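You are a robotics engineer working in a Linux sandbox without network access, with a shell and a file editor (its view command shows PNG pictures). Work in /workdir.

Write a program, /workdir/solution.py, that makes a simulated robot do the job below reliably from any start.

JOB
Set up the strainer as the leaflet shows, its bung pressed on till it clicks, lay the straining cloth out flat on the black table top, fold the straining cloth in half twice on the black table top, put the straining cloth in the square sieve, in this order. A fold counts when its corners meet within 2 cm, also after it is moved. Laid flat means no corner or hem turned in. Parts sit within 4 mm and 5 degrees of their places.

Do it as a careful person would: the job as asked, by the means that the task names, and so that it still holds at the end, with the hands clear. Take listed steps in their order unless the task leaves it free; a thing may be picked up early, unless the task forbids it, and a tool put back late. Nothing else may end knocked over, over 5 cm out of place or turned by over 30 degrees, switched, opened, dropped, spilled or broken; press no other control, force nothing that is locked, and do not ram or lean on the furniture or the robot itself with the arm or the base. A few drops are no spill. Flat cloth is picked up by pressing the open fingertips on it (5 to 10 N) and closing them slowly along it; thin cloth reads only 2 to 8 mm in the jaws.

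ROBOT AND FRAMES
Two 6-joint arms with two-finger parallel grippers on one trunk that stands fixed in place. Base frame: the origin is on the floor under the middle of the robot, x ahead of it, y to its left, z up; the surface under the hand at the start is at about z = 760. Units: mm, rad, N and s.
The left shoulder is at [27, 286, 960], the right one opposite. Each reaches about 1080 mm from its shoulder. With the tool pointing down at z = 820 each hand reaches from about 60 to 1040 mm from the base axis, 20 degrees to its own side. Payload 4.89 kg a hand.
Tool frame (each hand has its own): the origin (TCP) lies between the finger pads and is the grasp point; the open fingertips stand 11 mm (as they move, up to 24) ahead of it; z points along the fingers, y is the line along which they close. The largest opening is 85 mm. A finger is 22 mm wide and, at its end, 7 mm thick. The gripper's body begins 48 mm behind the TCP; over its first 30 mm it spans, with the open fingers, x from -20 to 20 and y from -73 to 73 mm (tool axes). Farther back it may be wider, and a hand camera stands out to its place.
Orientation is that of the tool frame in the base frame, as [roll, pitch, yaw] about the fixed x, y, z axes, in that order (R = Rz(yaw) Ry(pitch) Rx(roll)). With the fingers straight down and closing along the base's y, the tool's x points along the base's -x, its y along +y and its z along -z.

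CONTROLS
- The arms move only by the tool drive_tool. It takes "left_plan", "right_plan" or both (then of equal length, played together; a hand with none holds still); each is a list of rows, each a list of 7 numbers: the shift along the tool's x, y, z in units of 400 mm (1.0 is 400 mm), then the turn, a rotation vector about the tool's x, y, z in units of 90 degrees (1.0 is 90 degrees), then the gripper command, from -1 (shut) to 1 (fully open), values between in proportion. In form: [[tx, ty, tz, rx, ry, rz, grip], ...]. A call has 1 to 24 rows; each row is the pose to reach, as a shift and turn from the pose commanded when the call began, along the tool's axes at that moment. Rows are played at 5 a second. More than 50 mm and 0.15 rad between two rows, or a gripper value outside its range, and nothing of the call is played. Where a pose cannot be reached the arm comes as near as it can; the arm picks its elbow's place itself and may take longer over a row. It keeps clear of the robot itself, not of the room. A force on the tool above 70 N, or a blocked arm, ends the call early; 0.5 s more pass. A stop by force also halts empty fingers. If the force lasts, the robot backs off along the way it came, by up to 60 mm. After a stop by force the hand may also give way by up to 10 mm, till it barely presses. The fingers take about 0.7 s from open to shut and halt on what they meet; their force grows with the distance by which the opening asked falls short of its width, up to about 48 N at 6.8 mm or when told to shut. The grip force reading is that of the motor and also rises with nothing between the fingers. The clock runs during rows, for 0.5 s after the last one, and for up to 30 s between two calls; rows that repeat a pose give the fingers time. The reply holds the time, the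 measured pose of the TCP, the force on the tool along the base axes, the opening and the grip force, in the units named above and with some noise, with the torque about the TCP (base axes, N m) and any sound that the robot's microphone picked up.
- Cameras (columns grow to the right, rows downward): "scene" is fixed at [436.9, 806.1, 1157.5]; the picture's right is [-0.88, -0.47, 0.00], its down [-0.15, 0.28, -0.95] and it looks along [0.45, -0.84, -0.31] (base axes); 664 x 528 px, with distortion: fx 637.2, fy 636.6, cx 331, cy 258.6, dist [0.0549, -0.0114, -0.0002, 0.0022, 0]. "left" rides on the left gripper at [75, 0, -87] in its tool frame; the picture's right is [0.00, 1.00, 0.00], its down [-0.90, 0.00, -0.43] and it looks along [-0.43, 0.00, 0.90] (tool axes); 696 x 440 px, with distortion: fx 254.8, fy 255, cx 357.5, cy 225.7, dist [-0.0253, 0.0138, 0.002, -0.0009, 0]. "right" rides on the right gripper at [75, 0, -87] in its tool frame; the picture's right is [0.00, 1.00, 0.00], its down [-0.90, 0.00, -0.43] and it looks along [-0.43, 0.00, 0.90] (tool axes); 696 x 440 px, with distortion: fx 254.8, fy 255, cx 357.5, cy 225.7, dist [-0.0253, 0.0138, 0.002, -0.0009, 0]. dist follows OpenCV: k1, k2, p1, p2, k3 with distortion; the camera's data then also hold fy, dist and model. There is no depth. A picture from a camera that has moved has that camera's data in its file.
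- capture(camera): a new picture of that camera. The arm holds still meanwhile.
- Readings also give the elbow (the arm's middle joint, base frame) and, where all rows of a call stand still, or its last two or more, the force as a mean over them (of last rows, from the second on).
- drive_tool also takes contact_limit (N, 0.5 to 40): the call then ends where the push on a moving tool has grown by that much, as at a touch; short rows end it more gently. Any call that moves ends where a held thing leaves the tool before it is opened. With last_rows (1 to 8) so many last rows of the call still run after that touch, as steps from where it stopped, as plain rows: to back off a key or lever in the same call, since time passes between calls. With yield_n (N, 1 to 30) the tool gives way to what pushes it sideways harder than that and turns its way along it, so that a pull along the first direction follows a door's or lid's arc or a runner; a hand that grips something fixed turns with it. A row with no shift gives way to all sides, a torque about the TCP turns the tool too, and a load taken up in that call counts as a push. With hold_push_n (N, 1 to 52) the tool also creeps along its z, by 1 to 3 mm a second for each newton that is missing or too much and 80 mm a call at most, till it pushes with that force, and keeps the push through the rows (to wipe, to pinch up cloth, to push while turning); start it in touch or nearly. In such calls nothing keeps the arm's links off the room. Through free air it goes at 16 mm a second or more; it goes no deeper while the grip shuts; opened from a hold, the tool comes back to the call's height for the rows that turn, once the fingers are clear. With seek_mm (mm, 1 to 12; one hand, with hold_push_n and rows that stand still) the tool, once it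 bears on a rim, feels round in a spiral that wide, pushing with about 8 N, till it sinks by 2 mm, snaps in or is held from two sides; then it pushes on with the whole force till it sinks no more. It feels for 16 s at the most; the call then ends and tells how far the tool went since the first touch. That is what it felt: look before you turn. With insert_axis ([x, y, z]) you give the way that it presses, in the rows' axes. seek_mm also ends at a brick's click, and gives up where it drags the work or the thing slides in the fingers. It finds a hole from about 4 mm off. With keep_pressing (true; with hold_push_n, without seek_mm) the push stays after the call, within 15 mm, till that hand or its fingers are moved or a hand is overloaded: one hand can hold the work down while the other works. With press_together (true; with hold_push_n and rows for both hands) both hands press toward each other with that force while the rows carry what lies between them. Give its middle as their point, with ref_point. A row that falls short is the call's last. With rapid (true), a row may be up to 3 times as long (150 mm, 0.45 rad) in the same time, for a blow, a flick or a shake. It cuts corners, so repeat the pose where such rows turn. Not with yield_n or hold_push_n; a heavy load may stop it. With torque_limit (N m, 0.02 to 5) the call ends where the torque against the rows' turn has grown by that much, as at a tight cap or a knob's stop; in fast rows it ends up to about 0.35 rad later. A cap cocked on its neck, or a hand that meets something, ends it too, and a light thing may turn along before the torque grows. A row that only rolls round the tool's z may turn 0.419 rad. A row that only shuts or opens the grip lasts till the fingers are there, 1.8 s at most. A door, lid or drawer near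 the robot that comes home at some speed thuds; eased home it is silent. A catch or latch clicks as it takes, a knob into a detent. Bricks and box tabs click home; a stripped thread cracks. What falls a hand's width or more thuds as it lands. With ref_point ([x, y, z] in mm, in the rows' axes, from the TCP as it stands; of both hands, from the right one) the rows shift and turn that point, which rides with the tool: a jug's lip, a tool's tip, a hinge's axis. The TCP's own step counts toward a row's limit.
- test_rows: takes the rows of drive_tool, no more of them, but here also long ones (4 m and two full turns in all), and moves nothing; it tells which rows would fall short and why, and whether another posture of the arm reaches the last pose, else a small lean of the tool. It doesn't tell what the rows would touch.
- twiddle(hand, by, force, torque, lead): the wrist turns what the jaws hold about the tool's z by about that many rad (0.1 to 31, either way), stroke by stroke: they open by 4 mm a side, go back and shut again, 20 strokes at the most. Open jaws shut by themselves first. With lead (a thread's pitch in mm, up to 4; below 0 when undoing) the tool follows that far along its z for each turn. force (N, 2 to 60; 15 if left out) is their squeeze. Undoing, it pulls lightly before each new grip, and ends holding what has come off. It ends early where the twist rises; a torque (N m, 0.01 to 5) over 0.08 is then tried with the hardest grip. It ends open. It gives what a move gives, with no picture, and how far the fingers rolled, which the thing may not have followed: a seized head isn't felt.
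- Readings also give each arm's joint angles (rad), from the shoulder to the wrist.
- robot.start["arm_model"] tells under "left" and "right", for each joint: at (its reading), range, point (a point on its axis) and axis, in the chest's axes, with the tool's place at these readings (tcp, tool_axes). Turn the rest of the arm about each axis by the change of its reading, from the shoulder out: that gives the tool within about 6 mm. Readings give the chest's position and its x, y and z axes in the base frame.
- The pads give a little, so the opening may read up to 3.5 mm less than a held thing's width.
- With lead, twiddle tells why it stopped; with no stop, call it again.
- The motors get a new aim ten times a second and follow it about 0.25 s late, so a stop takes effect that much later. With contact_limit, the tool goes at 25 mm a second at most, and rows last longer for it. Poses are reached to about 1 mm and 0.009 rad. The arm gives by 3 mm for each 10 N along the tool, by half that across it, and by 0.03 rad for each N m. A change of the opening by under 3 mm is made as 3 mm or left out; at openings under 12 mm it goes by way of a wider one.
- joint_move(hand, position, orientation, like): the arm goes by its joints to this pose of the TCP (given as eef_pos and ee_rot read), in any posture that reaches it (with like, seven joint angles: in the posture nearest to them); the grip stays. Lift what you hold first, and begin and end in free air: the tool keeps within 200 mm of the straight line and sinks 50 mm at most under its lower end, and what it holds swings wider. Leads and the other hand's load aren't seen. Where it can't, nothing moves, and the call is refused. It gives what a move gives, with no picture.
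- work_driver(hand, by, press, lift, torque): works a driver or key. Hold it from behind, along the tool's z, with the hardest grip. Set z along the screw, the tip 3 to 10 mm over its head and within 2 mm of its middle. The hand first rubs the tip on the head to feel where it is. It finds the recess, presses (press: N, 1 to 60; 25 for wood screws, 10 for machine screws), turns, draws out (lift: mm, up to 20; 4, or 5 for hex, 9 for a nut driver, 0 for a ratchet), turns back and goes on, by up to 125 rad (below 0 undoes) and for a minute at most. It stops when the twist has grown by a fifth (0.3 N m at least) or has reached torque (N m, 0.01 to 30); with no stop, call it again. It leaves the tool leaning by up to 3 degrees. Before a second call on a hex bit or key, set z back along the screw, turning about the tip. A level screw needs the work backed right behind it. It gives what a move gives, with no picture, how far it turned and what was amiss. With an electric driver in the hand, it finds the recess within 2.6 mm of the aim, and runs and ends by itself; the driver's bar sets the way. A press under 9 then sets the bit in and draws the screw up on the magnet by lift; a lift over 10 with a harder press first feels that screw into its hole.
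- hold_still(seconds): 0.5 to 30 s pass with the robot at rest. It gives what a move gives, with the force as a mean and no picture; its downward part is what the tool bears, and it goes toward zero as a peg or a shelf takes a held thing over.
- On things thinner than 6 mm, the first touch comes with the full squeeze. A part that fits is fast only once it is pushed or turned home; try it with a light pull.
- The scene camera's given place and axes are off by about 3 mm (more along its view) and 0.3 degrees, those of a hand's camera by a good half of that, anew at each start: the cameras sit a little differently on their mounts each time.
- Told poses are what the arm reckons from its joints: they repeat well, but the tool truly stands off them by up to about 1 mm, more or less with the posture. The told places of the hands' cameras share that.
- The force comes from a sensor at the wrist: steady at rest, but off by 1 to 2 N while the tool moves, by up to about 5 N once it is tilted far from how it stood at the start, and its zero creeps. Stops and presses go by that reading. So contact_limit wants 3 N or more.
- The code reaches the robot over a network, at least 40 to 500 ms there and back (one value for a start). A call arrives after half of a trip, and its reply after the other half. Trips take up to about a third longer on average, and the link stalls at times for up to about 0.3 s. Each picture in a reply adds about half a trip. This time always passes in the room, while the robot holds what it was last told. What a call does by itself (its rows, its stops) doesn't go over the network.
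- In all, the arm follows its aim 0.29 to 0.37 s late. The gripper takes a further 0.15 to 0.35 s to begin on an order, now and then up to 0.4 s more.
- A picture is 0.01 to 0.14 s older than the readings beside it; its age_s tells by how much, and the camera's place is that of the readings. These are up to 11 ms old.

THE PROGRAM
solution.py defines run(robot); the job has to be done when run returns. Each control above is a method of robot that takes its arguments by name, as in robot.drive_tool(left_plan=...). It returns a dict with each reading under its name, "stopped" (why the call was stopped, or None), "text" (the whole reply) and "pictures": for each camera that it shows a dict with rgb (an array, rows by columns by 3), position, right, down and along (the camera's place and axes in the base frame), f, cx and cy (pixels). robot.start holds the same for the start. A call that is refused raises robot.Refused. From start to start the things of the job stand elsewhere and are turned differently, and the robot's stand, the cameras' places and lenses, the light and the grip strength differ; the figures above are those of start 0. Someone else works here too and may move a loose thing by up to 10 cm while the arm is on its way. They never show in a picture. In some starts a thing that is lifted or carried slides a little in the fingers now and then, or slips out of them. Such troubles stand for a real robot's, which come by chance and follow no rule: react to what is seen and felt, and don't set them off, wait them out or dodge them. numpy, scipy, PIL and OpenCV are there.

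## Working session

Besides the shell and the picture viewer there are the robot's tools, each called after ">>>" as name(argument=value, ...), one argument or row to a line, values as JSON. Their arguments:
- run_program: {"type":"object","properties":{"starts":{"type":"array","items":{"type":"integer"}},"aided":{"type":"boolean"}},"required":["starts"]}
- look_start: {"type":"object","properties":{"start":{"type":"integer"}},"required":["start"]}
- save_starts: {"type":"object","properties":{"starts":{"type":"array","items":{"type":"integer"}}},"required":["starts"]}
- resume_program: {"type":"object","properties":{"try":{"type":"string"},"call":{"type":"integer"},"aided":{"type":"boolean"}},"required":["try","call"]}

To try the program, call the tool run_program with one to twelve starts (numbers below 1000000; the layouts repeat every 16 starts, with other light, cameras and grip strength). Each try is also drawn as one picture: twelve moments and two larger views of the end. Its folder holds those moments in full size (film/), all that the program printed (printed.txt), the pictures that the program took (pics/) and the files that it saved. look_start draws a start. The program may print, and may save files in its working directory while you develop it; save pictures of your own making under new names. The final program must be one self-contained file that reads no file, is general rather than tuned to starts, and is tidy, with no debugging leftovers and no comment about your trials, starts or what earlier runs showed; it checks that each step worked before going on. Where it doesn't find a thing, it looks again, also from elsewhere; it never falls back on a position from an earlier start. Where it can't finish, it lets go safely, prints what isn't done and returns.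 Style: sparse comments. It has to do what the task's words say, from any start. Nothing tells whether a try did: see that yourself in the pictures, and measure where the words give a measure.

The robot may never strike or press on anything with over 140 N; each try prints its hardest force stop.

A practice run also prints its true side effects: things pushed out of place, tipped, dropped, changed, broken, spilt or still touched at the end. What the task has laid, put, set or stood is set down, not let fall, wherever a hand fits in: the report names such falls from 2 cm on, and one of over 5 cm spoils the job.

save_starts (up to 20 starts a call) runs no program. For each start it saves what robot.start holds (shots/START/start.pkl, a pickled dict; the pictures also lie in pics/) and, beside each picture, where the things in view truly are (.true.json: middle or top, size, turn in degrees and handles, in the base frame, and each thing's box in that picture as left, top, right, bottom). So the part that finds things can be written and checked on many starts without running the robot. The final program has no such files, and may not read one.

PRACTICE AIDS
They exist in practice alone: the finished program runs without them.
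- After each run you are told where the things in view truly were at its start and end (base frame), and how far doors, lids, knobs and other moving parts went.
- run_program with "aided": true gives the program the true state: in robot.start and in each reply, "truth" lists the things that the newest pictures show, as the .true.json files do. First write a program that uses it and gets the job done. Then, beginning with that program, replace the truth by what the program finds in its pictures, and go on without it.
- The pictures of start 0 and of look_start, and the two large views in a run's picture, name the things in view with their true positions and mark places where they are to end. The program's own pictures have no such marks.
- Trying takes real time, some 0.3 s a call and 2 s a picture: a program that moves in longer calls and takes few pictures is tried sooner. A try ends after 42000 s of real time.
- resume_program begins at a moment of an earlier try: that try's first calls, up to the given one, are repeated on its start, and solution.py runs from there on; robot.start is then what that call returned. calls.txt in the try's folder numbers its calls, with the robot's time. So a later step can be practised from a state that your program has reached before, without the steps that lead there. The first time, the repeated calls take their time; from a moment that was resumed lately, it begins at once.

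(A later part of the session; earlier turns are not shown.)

```bash
cd /workdir && wc -l dev/*.py && cat dev/h_cloth.py
```

```text
   102 dev/a_head.py
   193 dev/b_view.py
    81 dev/base0.py
   283 dev/c_parts.py
    36 dev/cam0.py
    32 dev/chain.py
   119 dev/d_table.py
   251 dev/e_arms.py
   154 dev/exp1.py
   744 dev/f_strainer.py
     5 dev/final.py
    21 dev/free.py
   119 dev/g_outline.py
   808 dev/h_cloth.py
    28 dev/hang.py
     4 dev/m1.py
    16 dev/m10.py
    39 dev/m11.py
    16 dev/m12.py
    36 dev/m13.py
     8 dev/m14.py
    29 dev/m15.py
    24 dev/m16.py
    27 dev/m17.py
    14 dev/m18.py
    34 dev/m19.py
    13 dev/m2.py
    11 dev/m20.py
    24 dev/m3.py
    45 dev/m4.py
    39 dev/m5.py
    18 dev/m6.py
    22 dev/m7.py
     2 dev/m8.py
     8 dev/m9.py
    15 dev/mont.py
    53 dev/old_exp0.py
    26 dev/st.py
    12 dev/stdata.py
   166 dev/t.py
     3 dev/v1.py
     1 dev/v2.py
     1 dev/v3.py
   133 dev/x.py
    15 dev/y_run.py
   101 dev/z_dev.py
  3931 total


# ---------------------------------------------------------------- the cloth

def on_tips(tip, R, opening=0.0):
    """The tool's position with the lowest edge of its fingertips at the height of tip, about that point."""
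    return tip - R[:, 2] * tip_length(opening) + UP * (11 * abs(R[2, 0]) + (8 + opening / 2) * abs(R[2, 1]))


def slanted(inward, slant):
    """Fingers that point down and inward, one of them under the other."""
    return turn(np.cross(inward, UP) * slant) @ down(bearing(inward) - np.pi / 2)


def on_lower_tip(tip, R, opening):
    """The tool's position with the lower finger's lowest edge at tip."""
    return tip + R[:, 1] * np.sign(R[2, 1]) * (opening / 2 + 8) - R[:, 2] * tip_length(opening)


@dataclass
class Spot:
    """Where to pinch. The fingers close across the ridge, and the one on the side of still stays in place."""

    place: np.ndarray
    ridge: np.ndarray
    opening: float
    hem: np.ndarray = None
    still: np.ndarray = None
    cost: float = 0.0
    slant: np.ndarray = (0.0, 0.0, 0.0)
    hand: str = None
    stroke: np.ndarray = (0.0, 0.0, 0.0)
    flips: tuple = (0, np.pi)


@dataclass
class Runway:
    """Where the cloth's middle is to lie, the direction in which it is drawn there, and the hands' last lean."""

    score: float
    centre: np.ndarray
    way: np.ndarray
    lean: float


class Job(Strainer):
    """Spreads the cloth, folds it twice and lays it in the sieve."""

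    def __init__(self, robot):
        super().__init__(robot)
        self.setbacks = self.near_misses = self.stalls = 0
        self.smoothed = self.widest = self.allowance = 0.0
        self.held, self.brushed = [], False
        self.spots, self.stills = {}, {}
        self.crease, self.folded, self.near_sieve = np.zeros(3), False, False
        self.rng = np.random.default_rng(0)
        self.cloth = np.array([600.0, 50.0, TABLE])

    # ------------------------------------------------------------ looking

    def outline_in(self, views):
        zones = [self.table.zone(v, ("board",)) for v in views]
        outline = Outline.find(views, zones, [cloth_mask(v, zone) for v, zone in zip(views, zones)], self.cloth)
        if outline is not None:
            self.cloth = at(outline.middle, TABLE)
            self.table.mark("cloth", outline.points, CLOTH_HEAP)
        return outline

    def see_cloth(self):
        """The cloth's outline from above, through both hands' cameras."""
        arms = self.arms
        for attempt in range(4):
            aim = self.cloth
            poses = {h: arms.eye_pose(h, aim + [0, s * 115, 0], 0.0, 440, 95) for h, s in zip(HANDS, (1, -1))}
            poses = {h: pose or arms.home(h) for h, pose in poses.items()}
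            arms.move_all({h: arms.route(h, *pose, 85.0) for h, pose in poses.items()})
            _S["tag"] = "see"
            outline = self.outline_in([arms.look(h) for h in HANDS])
            if outline is None:
                self.cloth = np.array([600.0, 50.0, TABLE])
                self.outline_in(self.overview(self.rng.uniform(-40, 40)))
            elif not outline.cut.any() or norm(self.cloth - aim) < 30 or attempt == 3:
                return outline
        raise Mishap("the cloth can't be seen on the table")

    # ------------------------------------------------------------ moves

    def ground(self, q):
        board = morph(self.table.things["board"][0], cv2.MORPH_DILATE, 8)
        return TABLE + RAIL_HEIGHT * float(self.table.grid.value(board, q)[0])

    def obstacles(self):
        """The heights of all that a hand near the table must keep clear of."""
        heights = self.table.heights(("cloth",), 6)
        return heights - 20 * (heights <= TABLE)

    def poses_over(self, hand, spot, heights):
        arms, points, narrow = self.arms, gripper_points(spot.opening), gripper_points(20)
        place = spot.place + UP * (self.ground(spot.place) - TABLE)
        for flip, lean in itertools.product(spot.flips, (0, 0.15, 0.3, -0.15, -0.3)):
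            R = turn(spot.slant) @ down(bearing(spot.ridge) + flip, lean)
            p = on_tips(place, R, spot.opening)
            end = on_tips(place + spot.stroke + self.shift(spot, R, spot.opening), R, 20)
            if all(arms.slack(hand, q, R) > 0 and arms.clearance(q, R, skin, heights) > -1 for q, skin in ((p, points), (end, narrow))):
                strain = abs(wrap(heading_of(R) - arms.azimuth(hand, p, R))) + 3 * abs(lean) + norm((p - arms.base[hand])[:2]) / 50
                yield hand, p, R, spot, spot.cost + strain + 5 * (spot.hand == OTHER[hand])

    def reach_for(self, *plans, orders=None, within=()):
        """Brings the hands over the cloth by the first plan that works. A plan gives each hand some spots to choose from."""
        arms = self.arms
        heights = self.table.heights(("cloth", "board", *within), 8)
        for plan in plans:
            options = [option for order in orders or itertools.permutations(HANDS, len(plan)) for option in itertools.product(*(
                [pose for spot in spots for pose in self.poses_over(hand, spot, heights)] for hand, spots in zip(order, plan)))]
            crossed = [max(sum(p[1] * (1 if hand == "right" else -1) for hand, p, *_ in option), 0) * (len(plan) - 1) for option in options]
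            costs = [sum(cost for *_, cost in option) + over / 10 + self.rng.normal() * self.setbacks for option, over in zip(options, crossed)]
            for option in (options[k] for k in np.argsort(costs)[:300]):
                poses = {hand: (p, R) for hand, p, R, *_ in option}
                if len(poses) == 1:
                    arms.give_way(OTHER[option[0][0]], option[0][1])
                if arms.gap({hand: (p + self.shift(spot, R, spot.opening), R) for hand, p, R, spot, _ in option}) < ARM_GAP:
                    continue
                ways = {hand: arms.route(hand, p + UP * 60, R, spot.opening) for hand, p, R, spot, _ in option}
                if arms.reaches({hand: way + [(poses[hand][0] + UP * 10,)] for hand, way in ways.items()}):
                    log("plan", [k for k, q in enumerate(plans) if q is plan], [(hand, spot.place[:2].round(), spot.cost) for hand, _, _, spot, _ in option])
                    arms.move_all(ways)
                    self.spots = {hand: spot for hand, _, _, spot, _ in option}
                    self.stills = {hand: R.T @ self.shift(spot, R, 1) for hand, _, R, spot, _ in option}
                    return poses
        raise Mishap("no way to reach the cloth")

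    @staticmethod
    def shift(spot, R, closed):
        """How the hand moves while the fingers close by so much."""
        return np.zeros(3) if spot.still is None else R[:, 1] * np.sign(R[:, 1] @ spot.still) * closed / 2

    def touch(self, poses):
        self.arms.move_all({h: [(p + UP * 14, R)] for h, (p, R) in poses.items()}, 25.0)
        self.arms.move_all({h: [(p - UP * 8, R)] for h, (p, R) in poses.items()}, 4.0, contact_limit=4)

    def press(self, openings, force, **options):
        """Runs each hand's fingers through some openings while their tips bear on the cloth."""
        arms, paths = self.arms, {}
        for hand, steps in openings.items():
            p, R = arms.pos(hand), arms.rot(hand)
            closed = steps[0] - np.r_[steps[0], steps[:-1]]
            # Rows that don't move would each wait for the fingers.
            paths[hand] = [(p + R @ self.stills[hand] * closed[k] + R[:, 0] * 0.3 * (k % 2) * (k < len(steps) - 2), R, opening)
                           for k, opening in enumerate(steps)]
        arms.play(paths, hold_push_n=force, **options)

    def pinch(self, poses):
        arms = self.arms
        self.touch(poses)
        for _ in range(4):
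            first = {h: min(self.spots[h].opening, round(arms.width(h) + 2)) for h in poses}
            closing = [85] * 4 + list(np.arange(max(first.values()) - 4, 12.5, -4)) + [0] * 5
            with suppress(Slipped):
                self.press({h: np.minimum(closing, first[h] * (first[h] > 12)) for h in poses}, 7)
                arms.move_all({h: [(arms.pos(h) + UP * 10,)] for h in poses})
                break
        log("pinched", [(h, arms.width(h)) for h in poses])
        if min(arms.width(h) for h in poses) < PLEAT:
            self.unpinch(poses)
            raise Mishap("the fingers didn't get hold of the cloth")

    def clamp(self, hand, openings):
        arms = self.arms
        p, R = arms.pos(hand), arms.rot(hand)
        arms.play({hand: [(p + R[:, 0] * 0.3 * (k % 2 == 0), R, opening) for k, opening in enumerate(openings)]})

    def check_hold(self, hands):
        if not all(self.arms.holds(h) for h in hands):
            raise Slipped("the cloth isn't in the fingers")

    def unpinch(self, hands, extra=4):
        """Sets a pinch down and opens it along the table, which takes its pleat out."""
        arms = self.arms
        widest = {h: min(max(self.spots[h].opening, 40) + extra, 85) for h in hands}
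        opening = np.arange(13, max(widest.values()), 4.0)
        with suppress(Slipped):
            arms.move_all({h: [(on_tips(at(arms.tip(h), TABLE - 12), arms.rot(h)),)] for h in hands}, 4.0, contact_limit=4)
            self.press({h: np.minimum([0] * 3 + list(opening) + [85] * 3, widest[h]) for h in hands}, 4)
        if min(arms.width(h) for h in hands) < 40:
            arms.play({h: [(arms.pos(h), arms.rot(h), widest[h])] * 3 for h in hands})
        arms.move_all({h: [(arms.pos(h) + UP * 70,)] for h in hands}, 15.0)

    def runways(self, size, lead_in, yaws, near=(520.0, 30.0), leans=(0.0,), spacing=18):
        """Places for laying down a rectangle, the best first."""
        table, grid = self.table, self.table.grid
        free = table.room(("cloth",)).astype(np.float32)
        tall = table.heights(("cloth", "board"), 10) > TABLE
        unsafe = tall | ~table.top & (grid.xy[..., 0] > table.edge + 20)
        cost = 0.05 * np.linalg.norm(grid.xy - near, axis=2)
        half = norm(size) / 2 + max(lead_in, 50) + grid.step
        window = Grid((-half, -half), (half, half), grid.step)

        def share(mask, ahead, yaw, length, width):
            kernel = window.polygon(square(toward(yaw) * ahead, yaw, length, width))
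            return cv2.filter2D(mask.astype(np.float32), -1, kernel / kernel.sum())

        found = []
        for k, yaw in enumerate(yaws):
            body = window.polygon(square((0, 0), yaw, *size)).astype(np.uint8)
            score = np.minimum(cv2.erode(free, body), 45) - 600 * share(free == 0, 0, yaw, *size) - cost - 2 * k
            score -= 60 * share(unsafe, -(size[0] + lead_in) / 2, yaw, lead_in, size[1])
            score -= 200 * share(tall, size[0] / 2 - 20, yaw, 90, size[1] + 40) + 900 * share(tall, 0, yaw, *size)
            for lean in leans:
                wrists = square(toward(yaw) * (size[0] / 2 - 14 + 266 * np.sin(lean)), yaw, 0, size[1] - (50 if lean else 20))
                room = np.min([np.linalg.norm(grid.xy + w - base[:2], axis=2) for w in wrists[1:3] for base in self.arms.base.values()], 0)
                total = score - 3 * np.maximum(BODY_CLEAR + 12 - room, 0) - 70 * (leans[0] - lean)
                for _ in range(6):
                    cell = np.unravel_index(np.argmax(total), grid.shape)
                    found.append(Runway(total[cell], at(grid.place(cell), TABLE), toward(yaw), lean))
                    total[np.linalg.norm(grid.xy - grid.place(cell), axis=2) < spacing] = -np.inf
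        return sorted(found, key=lambda runway: -runway.score)

    def apart(self, tips, uprights, lean=0.0):
        """Poses on these fingertips, leaning away from each other by so much."""
        poses = {}
        for hand in HANDS:
            R = turn(np.cross(UP, unit(at(tips[hand] - tips[OTHER[hand]], 0))) * lean) @ uprights[hand]
            poses[hand] = on_tips(tips[hand], R), R
        return poses

    def spaced(self, stages):
        """Waypoints through stages of (fingertips, rotations), with the least lean that keeps the arms apart."""
        for lean in np.arange(0, 0.65, 0.1):
            poses = [self.apart(*stage, lean) for stage in stages]
            if min(self.arms.gap(pose) for pose in poses) > ARM_GAP:
                break
        return {hand: [pose[hand] for pose in poses] for hand in HANDS}

    def hang_pair(self, start, way, most):
        """Lifts the cloth to hang from both hands at start, taut and across the way. Returns their grips."""
        arms = self.arms
        span = norm(arms.tip("left") - arms.tip("right")) - 8
        middle = (arms.tip("left") + arms.tip("right")) / 2
        line = unit(at(arms.tip("left") - arms.tip("right"), 0))
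        across = np.cross(UP, way) * np.sign(np.cross(UP, way)[1])
        swing = wrap(bearing(across) - bearing(line))
        swings = {}
        for h, s in zip(HANDS, (1, -1)):
            now, there = arms.azimuth(h, arms.pos(h), arms.rot(h)), arms.azimuth(h, start + s * across * 100, down())
            twist = wrap(heading_of(arms.rot(h)) - now) + wrap(now - there)
            swings[h] = np.clip(twist + swing + wrap(bearing(-s * line) - bearing(self.spots[h].hem)), -2.6, 2.6) - twist

        def stage(carried, lifted, turned, span):
            centre = at(middle + (start - middle) * carried, middle[2] + (start[2] - middle[2]) * lifted)
            return ({h: centre + s * turn(UP * swing * turned) @ line * span / 2 for h, s in zip(HANDS, (1, -1))},
                    {h: down(heading_of(arms.rot(h)) + swings[h] * turned) for h in HANDS})

        early = np.interp(middle[0] - start[0], [100, 250], [0, 0.4])
        shares = (early, 0.6, 0), (0.5, 0.8, 0.25), (0.7, 1, 0.5), (0.85, 1, 0.75), (1, 1, 1)
        taut = stage(1, 1, 1, max(most, span + 20))
        ways = self.spaced([stage(*share, span) for share in shares] + [taut])
        arms.move_all({h: way[:-1] for h, way in ways.items()}, 20.0)
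        self.check_hold(HANDS)
        if not arms.move_all({h: way[-1:] for h, way in ways.items()}, 3.0, contact_limit=3.5) and most > CLOTH_SIDE:
            raise Slipped("the cloth doesn't come taut between the hands")
< truncated lines 309-586 >
...ff))):
                    tip = at(tips[hand], TABLE + height) + inward * share * (2 * (middle - tips[hand]) @ inward - 2)
                    ways[hand].append((on_tips(tip + shift, R), R))
            if all(self.fits(h, ways[h][4:], 18, heights) for h in HANDS):
                return ways, last
        return ways, 0.0

    def turning_cost(self, middle, along, heights):
        """How awkward the second fold would be with the middle of the first one there."""
        inward = np.cross(UP, along)
        held = middle - inward * (CLOTH_SIDE / 2 - GRIP_IN)
        slants = self.tracing_slants(held, held + along * HEM_OUT - inward * GRIP_IN, along, heights)
        if slants is None:
            return 400
        tips = {"left": held + along * (HEM_OUT - 29), "right": held}
        _, last = self.page_turn(tips, middle, along, slants[0], down(bearing(-inward), roll=slants[1]), heights)
        return 150 * (0.8 - slants[0]) + 70 * (0.7 - slants[1]) + 40 * (0.8 - last) + 300 * (not last)

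    def let_go(self, hand):
        """Opens the hand that has laid the first fold down, and draws it off."""
        arms = self.arms
        with suppress(Slipped):
            self.clamp(hand, (14, 26, 26))
        back = arms.pos(hand) + self.crease * 27
        arms.move_all({hand: [(back + UP * 12,), (back + UP * 85, down(heading_of(arms.rot(hand))), 44.0)]}, 12.0)

    def free_corners(self, held):
        """The doubled cloth's free corners, right and left, or None if the fold is amiss."""
        along, inward = -self.crease, np.cross(self.crease, UP)
        _S["tag"] = "half"
        outline = self.outline_in([self.arms.inspect("left", self.cloth, 0.0, 420, 75)])
        if outline is None:
            return None
        corners, blunt, _ = outline.quad()
        first = int(np.argmax(corners @ (along - inward)[:2]))
        (right, left, crease_end, _), blunt = np.roll(corners, -first, 0), np.roll(blunt, -first)
        offset = at(right, TABLE) - held - along * HEM_OUT + inward * GRIP_IN
        log("half", right.round(), left.round(), crease_end.round(), blunt.round(), offset.round(), norm(left - right), norm(left - crease_end))
        if (abs(norm(left - right) - CLOTH_SIDE) < 14 and -12 < norm(left - crease_end) - CLOTH_SIDE / 2 < 14
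                and blunt[:2].max() < 12 and norm(offset) < 20):
            return at(right, TABLE), at(left, TABLE)
        return None

    def shut_on(self, tip):
        """Shuts the slanted left hand while its lower finger stays at tip."""
        arms = self.arms
        R, steps = arms.rot("left"), np.r_[np.linspace(arms.width("left"), 16, 4), 8, 3, 3, 3]
        arms.play({"left": [(on_lower_tip(tip, R, before) + R[:, 0] * 0.3 * (k % 2) * (k < 5), R, opening * (opening > 12))
                            for k, (before, opening) in enumerate(zip(steps, steps[1:]))]})

    def grip_corner(self, held, corner):
        """The right hand raises the crease's end. A finger of the left one goes under the edge there, and follows it to the corner."""
        arms, along, inward = self.arms, -self.crease, np.cross(self.crease, UP)
        left, right = self.tracing_slants(held, corner, along, self.obstacles()) or (0.6, 0.55)
        R, Q = slanted(inward, left), down(bearing(-inward), roll=right)
        log("slants", left, right)
        under = held + along * 52 + inward * ((corner - held) @ inward / 2 + 9) + UP * 1.5
        end = corner - along * 29 + inward * 19 + UP * 1.5
        outside = on_lower_tip(under - inward * 42, R, 34)
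        arms.move("right", on_tips(held + UP * 8, Q), Q, step=8.0)
        arms.move_all({"left": [(at(held + along * 150 + inward * 120, TABLE + 150), slanted(inward, 0), 34.0),
                                (at(outside + along * 15 + inward * 20, TABLE + 90), R)]}, 30.0)
        for attempt in range(3):
            arms.move_all({"left": [(outside + UP * 25, R, 34.0), (outside,)]}, 25.0)
            arms.move("right", on_tips(held + along * 19 + inward * 6 + UP * (52 + 10 * attempt), Q), step=8.0)
            log("STATE raised", state(self))
            arms.move("left", on_lower_tip(under, R, 34), step=6.0)
            arms.move_all({"left": [(on_lower_tip(end, R, 34),)], "right": [(on_tips(held + UP * 22, Q),)]}, 5.0)
            self.shut_on(end)
            log("STATE shut", state(self, "left"))
            self.check_hold(["right"])
            if arms.width("left") > TWO_LAYERS:
                return
            self.withdraw()
        raise Mishap("the fingers didn't get hold of both layers")

    def turn_over(self, right, left):
        """Carries the held half over the other one, like a page, and lets go."""
        arms, inward = self.arms, unit(left - right)
        ways, _ = self.page_turn({h: arms.tip(h) for h in HANDS}, (left + right) / 2, np.cross(inward, UP),
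                                 np.arccos(-arms.rot("left")[2, 2]), arms.rot("right"), self.obstacles())
        arms.move_all({h: way[:-3] for h, way in ways.items()}, 10.0)
        log("STATE down", _, state(self))
        self.check_hold(HANDS)
        with suppress(Slipped):
            arms.play({h: [(arms.pos(h), arms.rot(h), opening) for opening in (14, 18, 18)] for h in HANDS})
        arms.move_all({h: way[-3:] for h, way in ways.items()}, 7.0)
        log("STATE off", state(self))
        self.cloth, self.crease = self.cloth + inward * CLOTH_SIDE / 4, -inward

    def fold_twice(self, corners, blunt):
        self.fold_once(corners, blunt)
        log("STATE fold1", state(self))
        self.let_go("left")
        held = at(self.arms.tip("right"), TABLE)
        free = self.free_corners(held)
        if free is None:
            return self.let_go("right")
        self.grip_corner(held, free[0])
        self.turn_over(*free)
        self.folded = True

    # ------------------------------------------------------------ into the sieve

    def sieve_floor(self):
        return self.sieve[:3] - UP * (SIEVE_HEIGHT - SIEVE_WALL)

    def mark_heads(self):
        self.table.mark("heads", square(self.pan, self.pan[2], BAR_LENGTH + 4, 2 * NOTCHES[2] + HEAD_WIDTH + 4), PAN_HEIGHT)

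    def check_sieve(self):
        """Follows a shift of the whole strainer, and seats the sieve anew if it has been unseated."""
        before, pose = self.sieve, self.measure_sieve("left", self.sieve)
        if norm(pose[:3] - before[:3]) > 1.5 or norm(pose[4:6]) > 0.025:
            self.set_pan(self.pan + np.r_[pose[:2] - before[:2], wrap(pose[3] - before[3], np.pi / 2)])
            self.recheck_covered_pan()
            self.table.things.pop("heads")
            self.sieve, self.sighting = None, pose
            self.persist("the sieve", self.fit_sieve_step, 8)
            self.mark_heads()

    def scoop(self, place, inward):
        """A fresh fold stands off the table as a roll. A slanted finger goes under it, and the jaws shut on its faces.

        The fold is then raised and the fingers slide further in, for the inner layer would drop out of a shallow grip."""
        arms, ridge = self.arms, np.cross(inward, UP)
        poses = self.reach_for(*([[Spot(place + inward * 2, ridge, 36, slant=ridge * slant)]] for slant in (0.9, 0.75, 0.6)), orders=[["left"]])
        self.touch(poses)
        arms.move("left", arms.pos("left") + UP * 0.8 + inward * (30 + 3 * self.setbacks), step=4.0)
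        self.shut_on(arms.pos("left") - on_lower_tip(np.zeros(3), arms.rot("left"), 36))
        log("STATE scooped", state(self))
        for _ in range(2):
            if not arms.holds("left"):
                break
            along = arms.rot("left")[:, 2]
            with suppress(Slipped):
                arms.move("left", arms.pos("left") + UP * 17 + inward * 4, step=6.0)
            with suppress(Slipped):
                self.clamp("left", (14, 26, 26))
            arms.move("left", arms.pos("left") - along * 17 / along[2], None, 26.0, step=5.0)
            self.clamp("left", (18, 13, 0, 0))
            log("STATE deeper", state(self, "left"))
            if arms.width("left") > FOUR_LAYERS:
                return
        self.withdraw()
        raise Mishap("the fingers didn't get hold of all layers")

    def withdraw(self):
        """Draws the slanted fingers off a fold, which sinks down behind them."""
        arms = self.arms
        along = arms.rot("left")[:, 2]
        with suppress(Slipped):
            self.clamp("left", (14, 18, 18))
        arms.move("left", arms.pos("left") - along * 36 - unit(at(along, 0)) * 4, None, 18.0, step=6.0)
        arms.move("left", arms.pos("left") + UP * 70, step=12.0)

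    def way_into_sieve(self, heading):
        """A direction, near the heading, and poses that draw the hanging cloth in over the rim so that it trails out flat."""
        arms, options = self.arms, []
        heights = self.table.heights(("cloth", *STRAINER), 25)
        points = np.vstack([gripper_points(30), box_corners((-80, 0, 80), (-25, 25), (170,))])
        stages = [(-180, 220, 0), (-180, 135, 0), (-115, 125, 0), (-75, 98, 0), (-45, 45, 0.25), (-5, 18, 0.45), (59, 9, 0.45)]
        for way in (toward(self.sieve[3] + k * np.pi / 2) for k in range(4)):
            swing, path = wrap(bearing(way) - heading), []
            for along, height, slant in stages:
                R = turn(np.cross(UP, way) * slant) @ down(heading_of(arms.rot("left")) + swing)
                path.append((on_tips(self.sieve_floor() + way * along + UP * height, R), R))
            slack = min(arms.slack("left", *pose) for pose in path)
            clear = min(arms.clearance(*pose, points, heights) for pose in path[:2])
            options.append((min(slack, 50) + min(clear, 0) - 10 * abs(swing), way, path))
        return max(options, key=lambda option: option[0])[1:]

    def put_in_sieve(self, corners):
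        k = self.crease_side(corners)
        along = at(unit(corners[k] - corners[k - 1]), 0)
        inward = np.cross(UP, along)
        self.arms.park("right")
        self.scoop(at((corners[k - 1] + corners[k]) / 2, TABLE) + along * (0, 10, -10)[self.setbacks % 3], inward)
        peek(self, "scooped")
        self.carry_in(inward)

    def carry_in(self, inward):
        arms = self.arms
        self.near_sieve = True
        way, path = self.way_into_sieve(bearing(-inward))
        upright = down(heading_of(arms.rot("left")))
        arms.move("left", on_tips(arms.tip("left") + inward * 85 + UP * 165, upright), upright, step=12.0)
        peek(self, "lifted")
        arms.move_all({"left": [(at(arms.pos("left"), path[0][0][2]),), path[0]]}, 22.0)
        arms.rest(1.0)
        self.check_hold(["left"])
        peek(self, "over")
        arms.move_all({"left": path[1:]}, 10.0)
        self.check_hold(["left"])
        peek(self, "laid")
        self.crease = way
        self.withdraw()

    def outline_in_sieve(self):
        """The outline of whatever cloth shows within the sieve's rim, or None."""
        _S["tag"] = "sieve"
        view = self.arms.inspect("left", self.sieve[:3], bearing(self.sieve[:3] - self.arms.base["left"]), 290, 75)
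        rim = np.c_[square(self.sieve, self.sieve[3], SIEVE_SIDE - 4), np.full(4, self.sieve[2])]
        zone = cv2.fillConvexPoly(np.zeros_like(view.clear), view.project(rim).astype(np.int32), 1) > 0
        pale = morph((view.tint(1) < 0.1) & (view.grey > 0.4 * np.percentile(view.grey[zone], 95)), cv2.MORPH_OPEN, 2)
        return Outline.find([view], [zone], [pale], self.sieve, self.sieve_floor()[2] + 6)

    def take_from_sieve(self, outline):
        offset = (outline.points.mean(0) - self.sieve[:2]) @ turn(UP * self.sieve[3])[:2, :2]
        spot = self.sieve_floor() + turn(UP * self.sieve[3]) @ at(np.clip(offset, -50, 50), 0)
        self.pinch(self.reach_for([[Spot(spot, toward(self.sieve[3]), 56)]], orders=[["left"]], within=STRAINER))
        self.arms.move("left", self.arms.pos("left") + UP * 330, step=20.0)
        self.put_cloth_down()

    # ------------------------------------------------------------ judging

    def is_flat(self, outline):
        """Whether the outline is the cloth's full square. Each near miss makes the test a little less strict."""
        corners, blunt, stray = outline.quad()
        lack, leeway = CLOTH_SIDE - side_lengths(corners).min(), min(self.near_misses, 2)
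        flat = (lack < 8 + leeway and blunt.max() < 7 + leeway + self.allowance and stray < 11
                and abs(outline.area / CLOTH_SIDE ** 2 - 1.015) < 0.04 and outline.cut.mean() < 0.15)
        self.near_misses += lack < 18 and not flat
        return flat

    def is_folded(self, outline):
        """Whether the outline has the size that two folds give. A layer that juts out makes it larger."""
        corners, blunt, stray = outline.quad()
        k = self.crease_side(corners)
        excess, blunt = np.roll(side_lengths(corners), 1 - k) - CLOTH_SIDE / 2, np.roll(blunt, 1 - k)
        box = np.array(cv2.minAreaRect(outline.points.astype(np.float32))[1]) - CLOTH_SIDE / 2
        log("box", box.round(1), excess.round(1), blunt.round(1), round(stray, 1))
        return (box.max() < 17 and box.sum() < 25 and -15 < excess.min() and excess.max() < 16
                and blunt[:2].max() < 18 and blunt[2:].max() < 12 and stray < 13 and outline.cut.mean() < 0.08)

    def crease_side(self, corners):
        """The last fold runs from corner k - 1 to corner k."""
        return max(range(4), key=lambda k: (corners[k - 1] + corners[k]) @ self.crease[:2])

    def cloth_step(self):
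        if self.near_sieve:
            outline = self.outline_in_sieve()
            if outline is not None:
                log("in sieve", side_lengths(outline.quad()[0]).round(), outline.area / (CLOTH_SIDE / 2) ** 2, outline.cut.mean(), outline.quad()[1:])
                if self.folded and self.is_folded(outline):
                    return True
                self.folded = False
                self.take_from_sieve(outline)
            self.near_sieve = False
        outline = self.see_cloth()
        corners, blunt, stray = outline.quad()
        log("quad", corners.round().tolist(), side_lengths(corners).round(), blunt.round(), round(stray, 1), round(outline.area / CLOTH_SIDE ** 2, 3), outline.cut.mean())
        if self.setbacks < 4 and self.is_flat(outline):
            log("ACT fold")
            self.smoothed, self.widest, self.held = 0.0, 0.0, []
            self.fold_twice(corners, blunt)
            self.check_sieve()
        elif self.folded and self.setbacks < 4 and self.is_folded(outline):
            log("ACT transfer")
            self.put_in_sieve(corners)
        else:
            self.folded = False
            self.spread(outline)
        self.setbacks = 0
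        return False

    def do_cloth(self):
        self.mark_heads()
        if "cloth" in self.table.things:
            self.cloth = at(self.table.grid.xy[self.table.things["cloth"][0]].mean(0), TABLE)
        self.persist("the cloth", self.cloth_step, CLOTH_ROUNDS)
```

```bash
cd /workdir && sed -n 255,450p dev/h_cloth.py
```

```text
        taut = stage(1, 1, 1, max(most, span + 20))
        ways = self.spaced([stage(*share, span) for share in shares] + [taut])
        arms.move_all({h: way[:-1] for h, way in ways.items()}, 20.0)
        self.check_hold(HANDS)
        if not arms.move_all({h: way[-1:] for h, way in ways.items()}, 3.0, contact_limit=3.5) and most > CLOTH_SIDE:
            raise Slipped("the cloth doesn't come taut between the hands")
        span = norm(arms.tip("left") - arms.tip("right")) - 6
        log("span", span)
        peek(self, "hang")
        return {h: (s * across * span / 2, taut[1][h]) for h, s in zip(HANDS, (1, -1))}

    @staticmethod
    def swing(hang):
        """Stages (behind its end, height) of a lay that swings the cloth back first, so that no hem is tucked under."""
        back, top = 0.73 * hang + 98, 1.1 * hang + 21
        return [(0.46 * hang + 36, top), (back, top), (back, top), (back - 105, top - 85),
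                (0.45 * hang - 30, 0.75 * hang - 68), (0.15 * hang + 12, 0.2 * hang), (0, 5)]

    @staticmethod
    def over_edge(hang, edge):
        """Stages of a lay that draws the cloth in over the table's edge, which lies so far behind its end."""
        return [(edge - 170, hang + 26), (edge + 45, hang + 26), (edge + 45, hang - 80), (edge - 150, 95), (55, 42), (0, 5)]

    def lay(self, grips, runways, lead, stages, first_lean, rapid=True):
        """Lays the hanging cloth on the best runway along which the hands stay clear of things. They end so far beyond its middle."""
        arms, heights = self.arms, self.obstacles()
        points = {h: np.vstack([gripper_points(0), gripper_points(46) - self.stills[h] * 46]) for h in HANDS}
        for scale, runway in sorted(itertools.product((1, 0.85, 0.7), runways), key=lambda o: -o[1].score - 250 * o[0]):
            end, steps = runway.centre + runway.way * lead, stages(runway)
            spin = turn(UP * wrap(bearing(runway.way) - bearing(runways[0].way)))
            leans = np.interp(range(len(steps)), [2, len(steps) - 1], [first_lean, runway.lean])
            ways = self.spaced([({h: end - runway.way * behind + UP * height + spin @ offset * scale for h, (offset, _) in grips.items()},
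                                 {h: turn(np.cross(UP, runway.way) * lean) @ spin @ R for h, (_, R) in grips.items()})
                                for (behind, height), lean in zip(steps, leans)])
            if all(arms.slack(h, p - R @ self.stills[h] * 46, R) > -6 for h, (*_, (p, R)) in ways.items()) and all(
                    arms.clearance(p, R, points[h], heights) > 0 for h, path in arms.rows(ways, 25.0, 1).items() for p, R, _ in path[::-1]):
                break
        else:
            raise Mishap("no room to lay the cloth down")
        log("lay", end[:2].round(), runway.way[:2], scale, round(runways[0].score - runway.score), runway.lean)
        self.cloth, self.crease = runway.centre, runway.way
        arms.move_all({hand: way[:1] for hand, way in ways.items()}, 20.0)
        arms.rest(1.0)
        self.check_hold(HANDS)
        if rapid:
            arms.play(arms.rows({hand: way[1:-1] for hand, way in ways.items()}, 149.0, 0.44), rapid=True)
        else:
            arms.move_all({hand: way[1:-1] for hand, way in ways.items()}, 16.0)
        arms.move_all({hand: way[-1:] for hand, way in ways.items()}, 12.0)
        self.check_hold(HANDS)

    def draw_out(self, hand):
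        """Draws the cloth out long from one hand, which brings a corner out at its far end."""
        arms = self.arms
        arms.move(OTHER[hand], at(arms.pos(OTHER[hand]), max(arms.pos(OTHER[hand])[2], TABLE + 150)), opening=50.0)
        arms.park(OTHER[hand])
        side = 1 if hand == "left" else -1
        runway = self.runways((440, 200), 110, side * np.radians([120, 140, 100, 160, 80, 60]))[0]
        self.cloth, way = runway.centre, runway.way
        end, path = self.cloth + way * 170, []
        for behind, height, lean in ((490, 430, 0.8), (360, 350, 0.8), (32, 26, 0), (0, 6, 0)):
            R = turn(np.cross(UP, way) * lean) @ down(bearing(-way))
            path.append((on_tips(end - way * behind + UP * height, R), R))
        arms.move(hand, at((2 * arms.pos(hand) + path[0][0]) / 3, max(arms.pos(hand)[2], TABLE + 280)), step=25.0)
        arms.move_all({hand: path[:1]}, 25.0)
        self.check_hold([hand])
        arms.move_all({hand: path[1:]}, 18.0)
        self.unpinch([hand])

    def put_cloth_down(self):
        arms = self.arms
        hands = [h for h in HANDS if arms.holds(h)]
        if len(hands) == 1:
            self.draw_out(hands[0])
        elif hands:
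            middle = (arms.tip("left") + arms.tip("right")) / 2
            offsets = {h: at(arms.tip(h) - middle, 0) for h in hands}
            self.cloth = self.runways(2 * np.abs(offsets["left"][:2]) + 160, 10, [0.0], middle[:2])[0].centre
            arms.move_all({h: [(at(arms.pos(h) + self.cloth - middle, arms.pos(h)[2]),),
                               (on_tips(self.cloth + offsets[h] + UP * 20, arms.rot(h)),)] for h in hands}, 20.0)
            self.unpinch(hands)

    def recover(self):
        if self.sieve is not None:
            self.setbacks += 1
            try:
                self.arms.rest()
                self.put_cloth_down()
            except Mishap as mishap:
                print("while setting the cloth down:", mishap)
        super().recover()

    # ------------------------------------------------------------ spreading

    def corner_spots(self, corner, held, hand, shallow):
        """Pinches at a corner with their ridge along one of its hems, where the cloth folds most readily.

        A shallow pinch takes only the layer that juts out farthest."""
        hem, side = corner.hems[held], corner.hems[1 - held]
        deep = np.interp(corner.quality, [0.1, 0.4], [5, 0]) + min(self.setbacks, 2) * 3
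        tip = at(corner.tip, TABLE)
        if shallow:
            return [Spot(tip + hem * 30 + side * 1, side, 36, hem, hem, hand=hand)]
        return [Spot(tip + hem * (25 + deep) + side * (14 + deep), side, 36 + deep, hem, hem, hand=hand),
                Spot(tip + hem * (20 + deep) + side * (25 + deep), hem, 38 + deep, hem, cost=4, hand=hand)]

    def hem_spots(self, corner, hem):
        """Pinches at a corner and near the end of a stretch of the outline that begins there."""
        middle, d = fit_line(hem[-22:-4])
        side = np.array([-d[1], d[0]]) * np.sign(cross(hem[12] - hem[0], corner.inward))
        first = at(corner.tip, TABLE) + corner.inward * 30
        second = at(middle + d * max(0, 150 - norm(middle - corner.tip)) + side * 22, TABLE)
        line = unit(second - first)
        return [[Spot(first, line, 38, line)], [Spot(second, -line, 38, -line)]]

    def lay_sheet(self, inward):
        """Lays out what both hands have pinched, drawing it toward the robot or away from it."""
        yaws = np.pi * inward + np.radians([0, 8, -8, 16, -16, 25, -25])
        near = (520.0 if inward else self.table.edge + 230, 30.0)
        runways = self.runways((CLOTH_SIDE, CLOTH_SIDE), 80 if inward else 150, yaws, near)
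        best, lead, hang = runways[0], CLOTH_SIDE / 2 - 14, CLOTH_SIDE - 18

        def stages(runway):
            return self.swing(hang) if inward else self.over_edge(hang, lead + (runway.centre[0] - self.table.edge) / runway.way[0])

        behind, height = stages(best)[0]
        grips = self.hang_pair(best.centre + best.way * (lead - behind) + UP * height, best.way, 420)
        hang += np.clip(0.4 * (205 - 2 * norm(grips["left"][0])), 0, 50)
        ease = 7 * (np.random.rand() < 0.5)
        self.lay(grips, runways, lead, lambda runway: stages(runway)[:-1] + [(0, 14 if ease else 5)], 0.3 if inward else 0.5, inward)
        arms = self.arms
        outward = {h: unit(at(arms.tip(h) - arms.tip(OTHER[h]), 0)) for h in HANDS}
        self.held, self.brushed = [arms.tip(h) + outward[h] * 30 for h in HANDS], not inward
        _S["tips"] = tip_log(self, f"ease{ease} low")
        # Set down while the hands come together, the tips that hang from the fingers turn outward.
        if ease:
            arms.move_all({h: [(arms.pos(h) - outward[h] * ease - UP * 11,)] for h in HANDS}, 4.0)
        _S["tips"] = tip_log(self, "down")
        self.unpinch(HANDS, 4 + ease)
        _S["tips"] = tip_log(self, "off")

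    def lift_off(self):
        self.arms.move_all({h: [(self.arms.pos(h) + UP * 12,), (self.arms.pos(h) + UP * 50, None, 20.0)] for h in HANDS}, 10.0)

    def smooth(self, corners):
        """Strokes opposite corners apart with the fingertips."""
        arms = self.arms
        for a, b in ((corners[0], corners[2]), (corners[1], corners[3])):
            d = at(unit(b - a), 0)
            pull = np.clip((CLOTH_SIDE * np.sqrt(2) - norm(b - a)) / 2 + 4, 6, 18)
            poses = self.reach_for([[Spot(at(q, TABLE) + e * depth, d, 0.0, cost=depth / 8, stroke=-e * pull) for depth in (32, 55, 80)]
                                    for q, e in ((a, d), (b, -d))])
            self.touch(poses)
            outward = {h: unit(at(arms.pos(h) - arms.pos(OTHER[h]), 0)) for h in HANDS}
            arms.play({h: [(arms.pos(h) + outward[h] * x, arms.rot(h), 0.0) for x in np.r_[0, 0, np.arange(0, pull + 1, 3)]]
                       for h in HANDS}, hold_push_n=4)
            self.lift_off()

    def turn_out(self, corner, opposite, depth):
        """One hand pins the cloth. The other sweeps just over it, turns back a tip folded in so deep, and pats its crease."""
        arms = self.arms
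        d = at(unit(corner - opposite), 0)
        start = Spot(at(corner, TABLE) - d * (2 * depth + 26), np.cross(UP, d), 0.0, stroke=d * (depth + 31))
        pins = [Spot(at(opposite, TABLE) + d * x, ridge, 0.0) for x in (60, 120) for ridge in (d, start.ridge)]
        self.touch(self.reach_for([[start], pins]))
        hand = next(h for h in HANDS if self.spots[h] is start)
        p, pin = arms.pos(hand), arms.pos(OTHER[hand]) - UP * 1.2
        stops = [(p + d * x + UP * z,) for x, z in ((0, 2.5), (depth + 31, 2.5), (depth + 31, -1.5), (depth + 31, -1.5))]
        arms.move_all({hand: stops, OTHER[hand]: [(pin,)] * len(stops)}, 5.0)
        self.lift_off()

    def best_pair(self, outline, corners):
        """The two corners most likely to be the ends of one hem, anticlockwise, and how likely that is.

        A hem from which the cloth can be drawn over the table's edge is preferred, for that brushes out what is tucked under."""
        def merit(a, b):
            arc, sag = outline.between(a, b)
            shape = np.interp(norm(a.tip - b.tip), [120, 220, 325, 350], [0, 1, 1, 0]) * np.interp(sag, [14, 60], [1, 0.3])
            return shape * np.interp(arc, [180, 275, 298, 335, 380], [0.2, 0.35, 1, 1, 0.4]) * (a.quality + 0.06) * (b.quality + 0.06)

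        def preference(pair):
            return merit(*pair) * np.interp(unit(pair[1].tip - pair[0].tip)[1], [-0.6, -0.3], [0.3, 1])

        pair = max(((a, b) for a, b in itertools.permutations(corners, 2) if outline.steps(a, b) > 0), key=preference, default=None)
        return pair, merit(*pair) if pair else 0.0

    def spread(self, outline):
        """One round of work on a cloth that isn't flat yet. Rounds that gain nothing make the next ones try other ways."""
        corners, blunt, _ = outline.quad()
        shortest, area = side_lengths(corners).min(), outline.area / CLOTH_SIDE ** 2
        if shortest > max(272, self.smoothed + 4) and area > 0.86 and blunt.max() < 10.5:
            self.smoothed = shortest
            log("ACT smooth")
            return self.smooth(corners)
        k = int(np.argmax(blunt))
        if self.brushed and shortest > 295 and 8 < blunt[k] < 22 and corners[k, 0] < self.cloth[0]:
```

```bash
cd /workdir && sed -n 450,550p dev/h_cloth.py
```

```text
        if self.brushed and shortest > 295 and 8 < blunt[k] < 22 and corners[k, 0] < self.cloth[0]:
            self.brushed, self.allowance = False, 2.0
            log("ACT sweep")
            return self.turn_out(corners[k], corners[k - 2], blunt[k])
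        found = outline.corners()
        if not found:
            raise Mishap("no corner of the cloth shows")
        if not self.widest - 0.2 < area < self.widest + 0.05:
            self.widest, self.stalls = area, 0
        elif not self.setbacks:
            self.widest, self.stalls = max(self.widest, area), self.stalls + 1
        doubled = self.stalls > 0 and area < 0.7
        for c in found:
            c.quality *= np.exp(self.rng.normal() * 0.15 * (1 + 3 * self.setbacks + min(self.stalls, 4)))
            if any(norm(c.tip - q[:2]) < 45 for q in self.held):
                c.quality *= 0.3 if doubled else 1 if self.stalls else 2
        self.smoothed, self.allowance, self.brushed = 0.0, 0.0, False

        pair, merit = self.best_pair(outline, found)
        corner, hem = max(((c, outline.hem(c, s)) for c in found for s in (1, -1)),
                          key=lambda o: o[0].quality * min(norm(o[1][-1] - o[0].tip), 240))
        log("corners", [(c.tip.astype(int).tolist(), round(c.quality, 2)) for c in found], merit, norm(hem[-1] - corner.tip))
        plans = []
        if merit > 0.03:
            shallow = doubled and not self.setbacks
            plans.append([self.corner_spots(c, k, HANDS[1 - k], shallow) for k, c in enumerate(pair)])
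        if corner.quality > 0.15 and norm(hem[-1] - corner.tip) > 110 + 25 * self.setbacks:
            plans.append(self.hem_spots(corner, hem))
        log("ACT", ("pair" if merit > 0.03 else "hem" if plans else "bulge") + f" st{self.stalls}", len(plans))
        corner = max(found, key=lambda c: (c.quality + 0.02) * norm(c.tip - outline.middle))
        plans += [self.hem_spots(corner, outline.to_bulge(corner, self.rng)) for _ in range(3)]
        single = [[Spot(at(c.tip, TABLE) + c.inward * 30, c.inward, 40, cost=-5 * c.quality) for c in found]]
        poses = self.reach_for(*([single] if self.stalls % 5 == 4 else plans + [single]))
        self.pinch(poses)
        self.held = []
        if len(poses) == 1:
            return self.draw_out(*poses)
        # Drawn toward the side on which its held hem lies, the cloth keeps the same face up.
        left, right = (self.spots[h].place[:2] for h in HANDS)
        self.lay_sheet(bool(cross(left - right, (left + right) / 2 - outline.points.mean(0)) > 0))

    # ------------------------------------------------------------ folding

    def fold_once(self, corners, blunt):
        """Takes the cloth by the middles of two opposite sides, and lays it down doubled. The hands keep their hold."""
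        middles, plans = [at((corners[k - 1] + corners[k]) / 2, TABLE) for k in range(4)], []
        for k in sorted(range(4), key=lambda k: middles[k][1] + 6 * blunt[k - 1])[:2]:
            d = unit(middles[k - 2] - middles[k])
            # The right hand's camera faces the middle, which leaves its wrist room for turning the cloth over.
            plans.append([[Spot(middles[k - 2] - d * GRIP_IN, -d, 38, -d)], [Spot(middles[k] + d * GRIP_IN, d, 38, d, flips=(np.pi,))]])
        self.pinch(self.reach_for(*plans, orders=[HANDS]))
        yaws = np.pi + np.radians([0, 10, -10, 20, -20, 30, -30])
        runways = self.runways((CLOTH_SIDE / 2 + 24, CLOTH_SIDE), 60, yaws, (500.0, 60.0), (0.7, 0.55, 0.4, 0.25), 30)
        lead, stages = CLOTH_SIDE / 4 - 14.5, self.swing(CLOTH_SIDE / 2 - 13)
        heights = self.obstacles()
        for runway in runways:
            runway.score -= self.turning_cost(runway.centre + runway.way * lead, -runway.way, heights)
        runways.sort(key=lambda runway: -runway.score)
        best = runways[0]
        grips = self.hang_pair(best.centre + best.way * (lead - stages[0][0]) + UP * stages[0][1], best.way, CLOTH_SIDE - 20)
        self.lay(grips, runways, lead, lambda runway: stages, 0.1)

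    def fits(self, hand, poses, opening, heights):
        return all(self.arms.slack(hand, p, R) > 0 and self.arms.clearance(p, R, gripper_points(opening), heights) > 0 for p, R in poses)

    def tracing_slants(self, held, corner, along, heights):
        """The greatest slants, left and right, with which the hands can meet at the doubled cloth's right edge, or None."""
        inward = np.cross(UP, along)
        for right, left in itertools.product((0.7, 0.55, 0.4), (0.8, 0.7, 0.6)):
            R, Q = slanted(inward, left), down(bearing(-inward), roll=right)
            holding = on_tips(held + UP * 22, Q), Q
            stops = [(on_lower_tip(corner - along * x + inward * y + UP * z, R, 34), R) for x, y, z in ((29, 19, 2), (88, -22, 2), (75, -10, 70))]
            if (self.fits("left", stops, 34, heights) and self.fits("right", [holding], 0, heights)
                    and all(self.arms.gap({"left": stop, "right": holding}) > 12 for stop in stops)):
                return left, right
        return None

    def page_turn(self, tips, middle, along, first, Q, heights):
        """Waypoints that take the fingertips over to the other side of the middle and draw them off, and the left hand's last slant.

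        That slant is 0 where there is no room. The right hand, which stands at Q, rolls round its fingers."""
        inward = np.cross(UP, along)
        stages = [(0.12, 42, 0.4, 0), (0.35, 88, 1.15, 0), (0.57, 104, 1.8, 0), (0.8, 76, 2.45, 0), (0.96, 32, 2.95, 0),
                  (1, 6, np.pi, 0), (1, 19, np.pi, 18), (1, 32, np.pi, 30), (1, 95, np.pi, 30)]
        for last in (0.8, 0.6, 0.4, 0.25):
            ways = {h: [] for h in HANDS}
            for share, height, angle, off in stages:
                turned = slanted(inward, np.clip(np.pi / 2 - angle, -last, first)), turn(-Q[:, 2] * angle) @ Q
                for hand, R, shift in zip(HANDS, turned, (inward * off, along * (5 * np.sin(angle) - off))):
                    tip = at(tips[hand], TABLE + height) + inward * share * (2 * (middle - tips[hand]) @ inward - 2)
                    ways[hand].append((on_tips(tip + shift, R), R))
            if all(self.fits(h, ways[h][4:], 18, heights) for h in HANDS):
                return ways, last
        return ways, 0.0

    def turning_cost(self, middle, along, heights):
        """How awkward the second fold would be with the middle of the first one there."""
        inward = np.cross(UP, along)
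        held = middle - inward * (CLOTH_SIDE / 2 - GRIP_IN)
        slants = self.tracing_slants(held, held + along * HEM_OUT - inward * GRIP_IN, along, heights)
        if slants is None:
```

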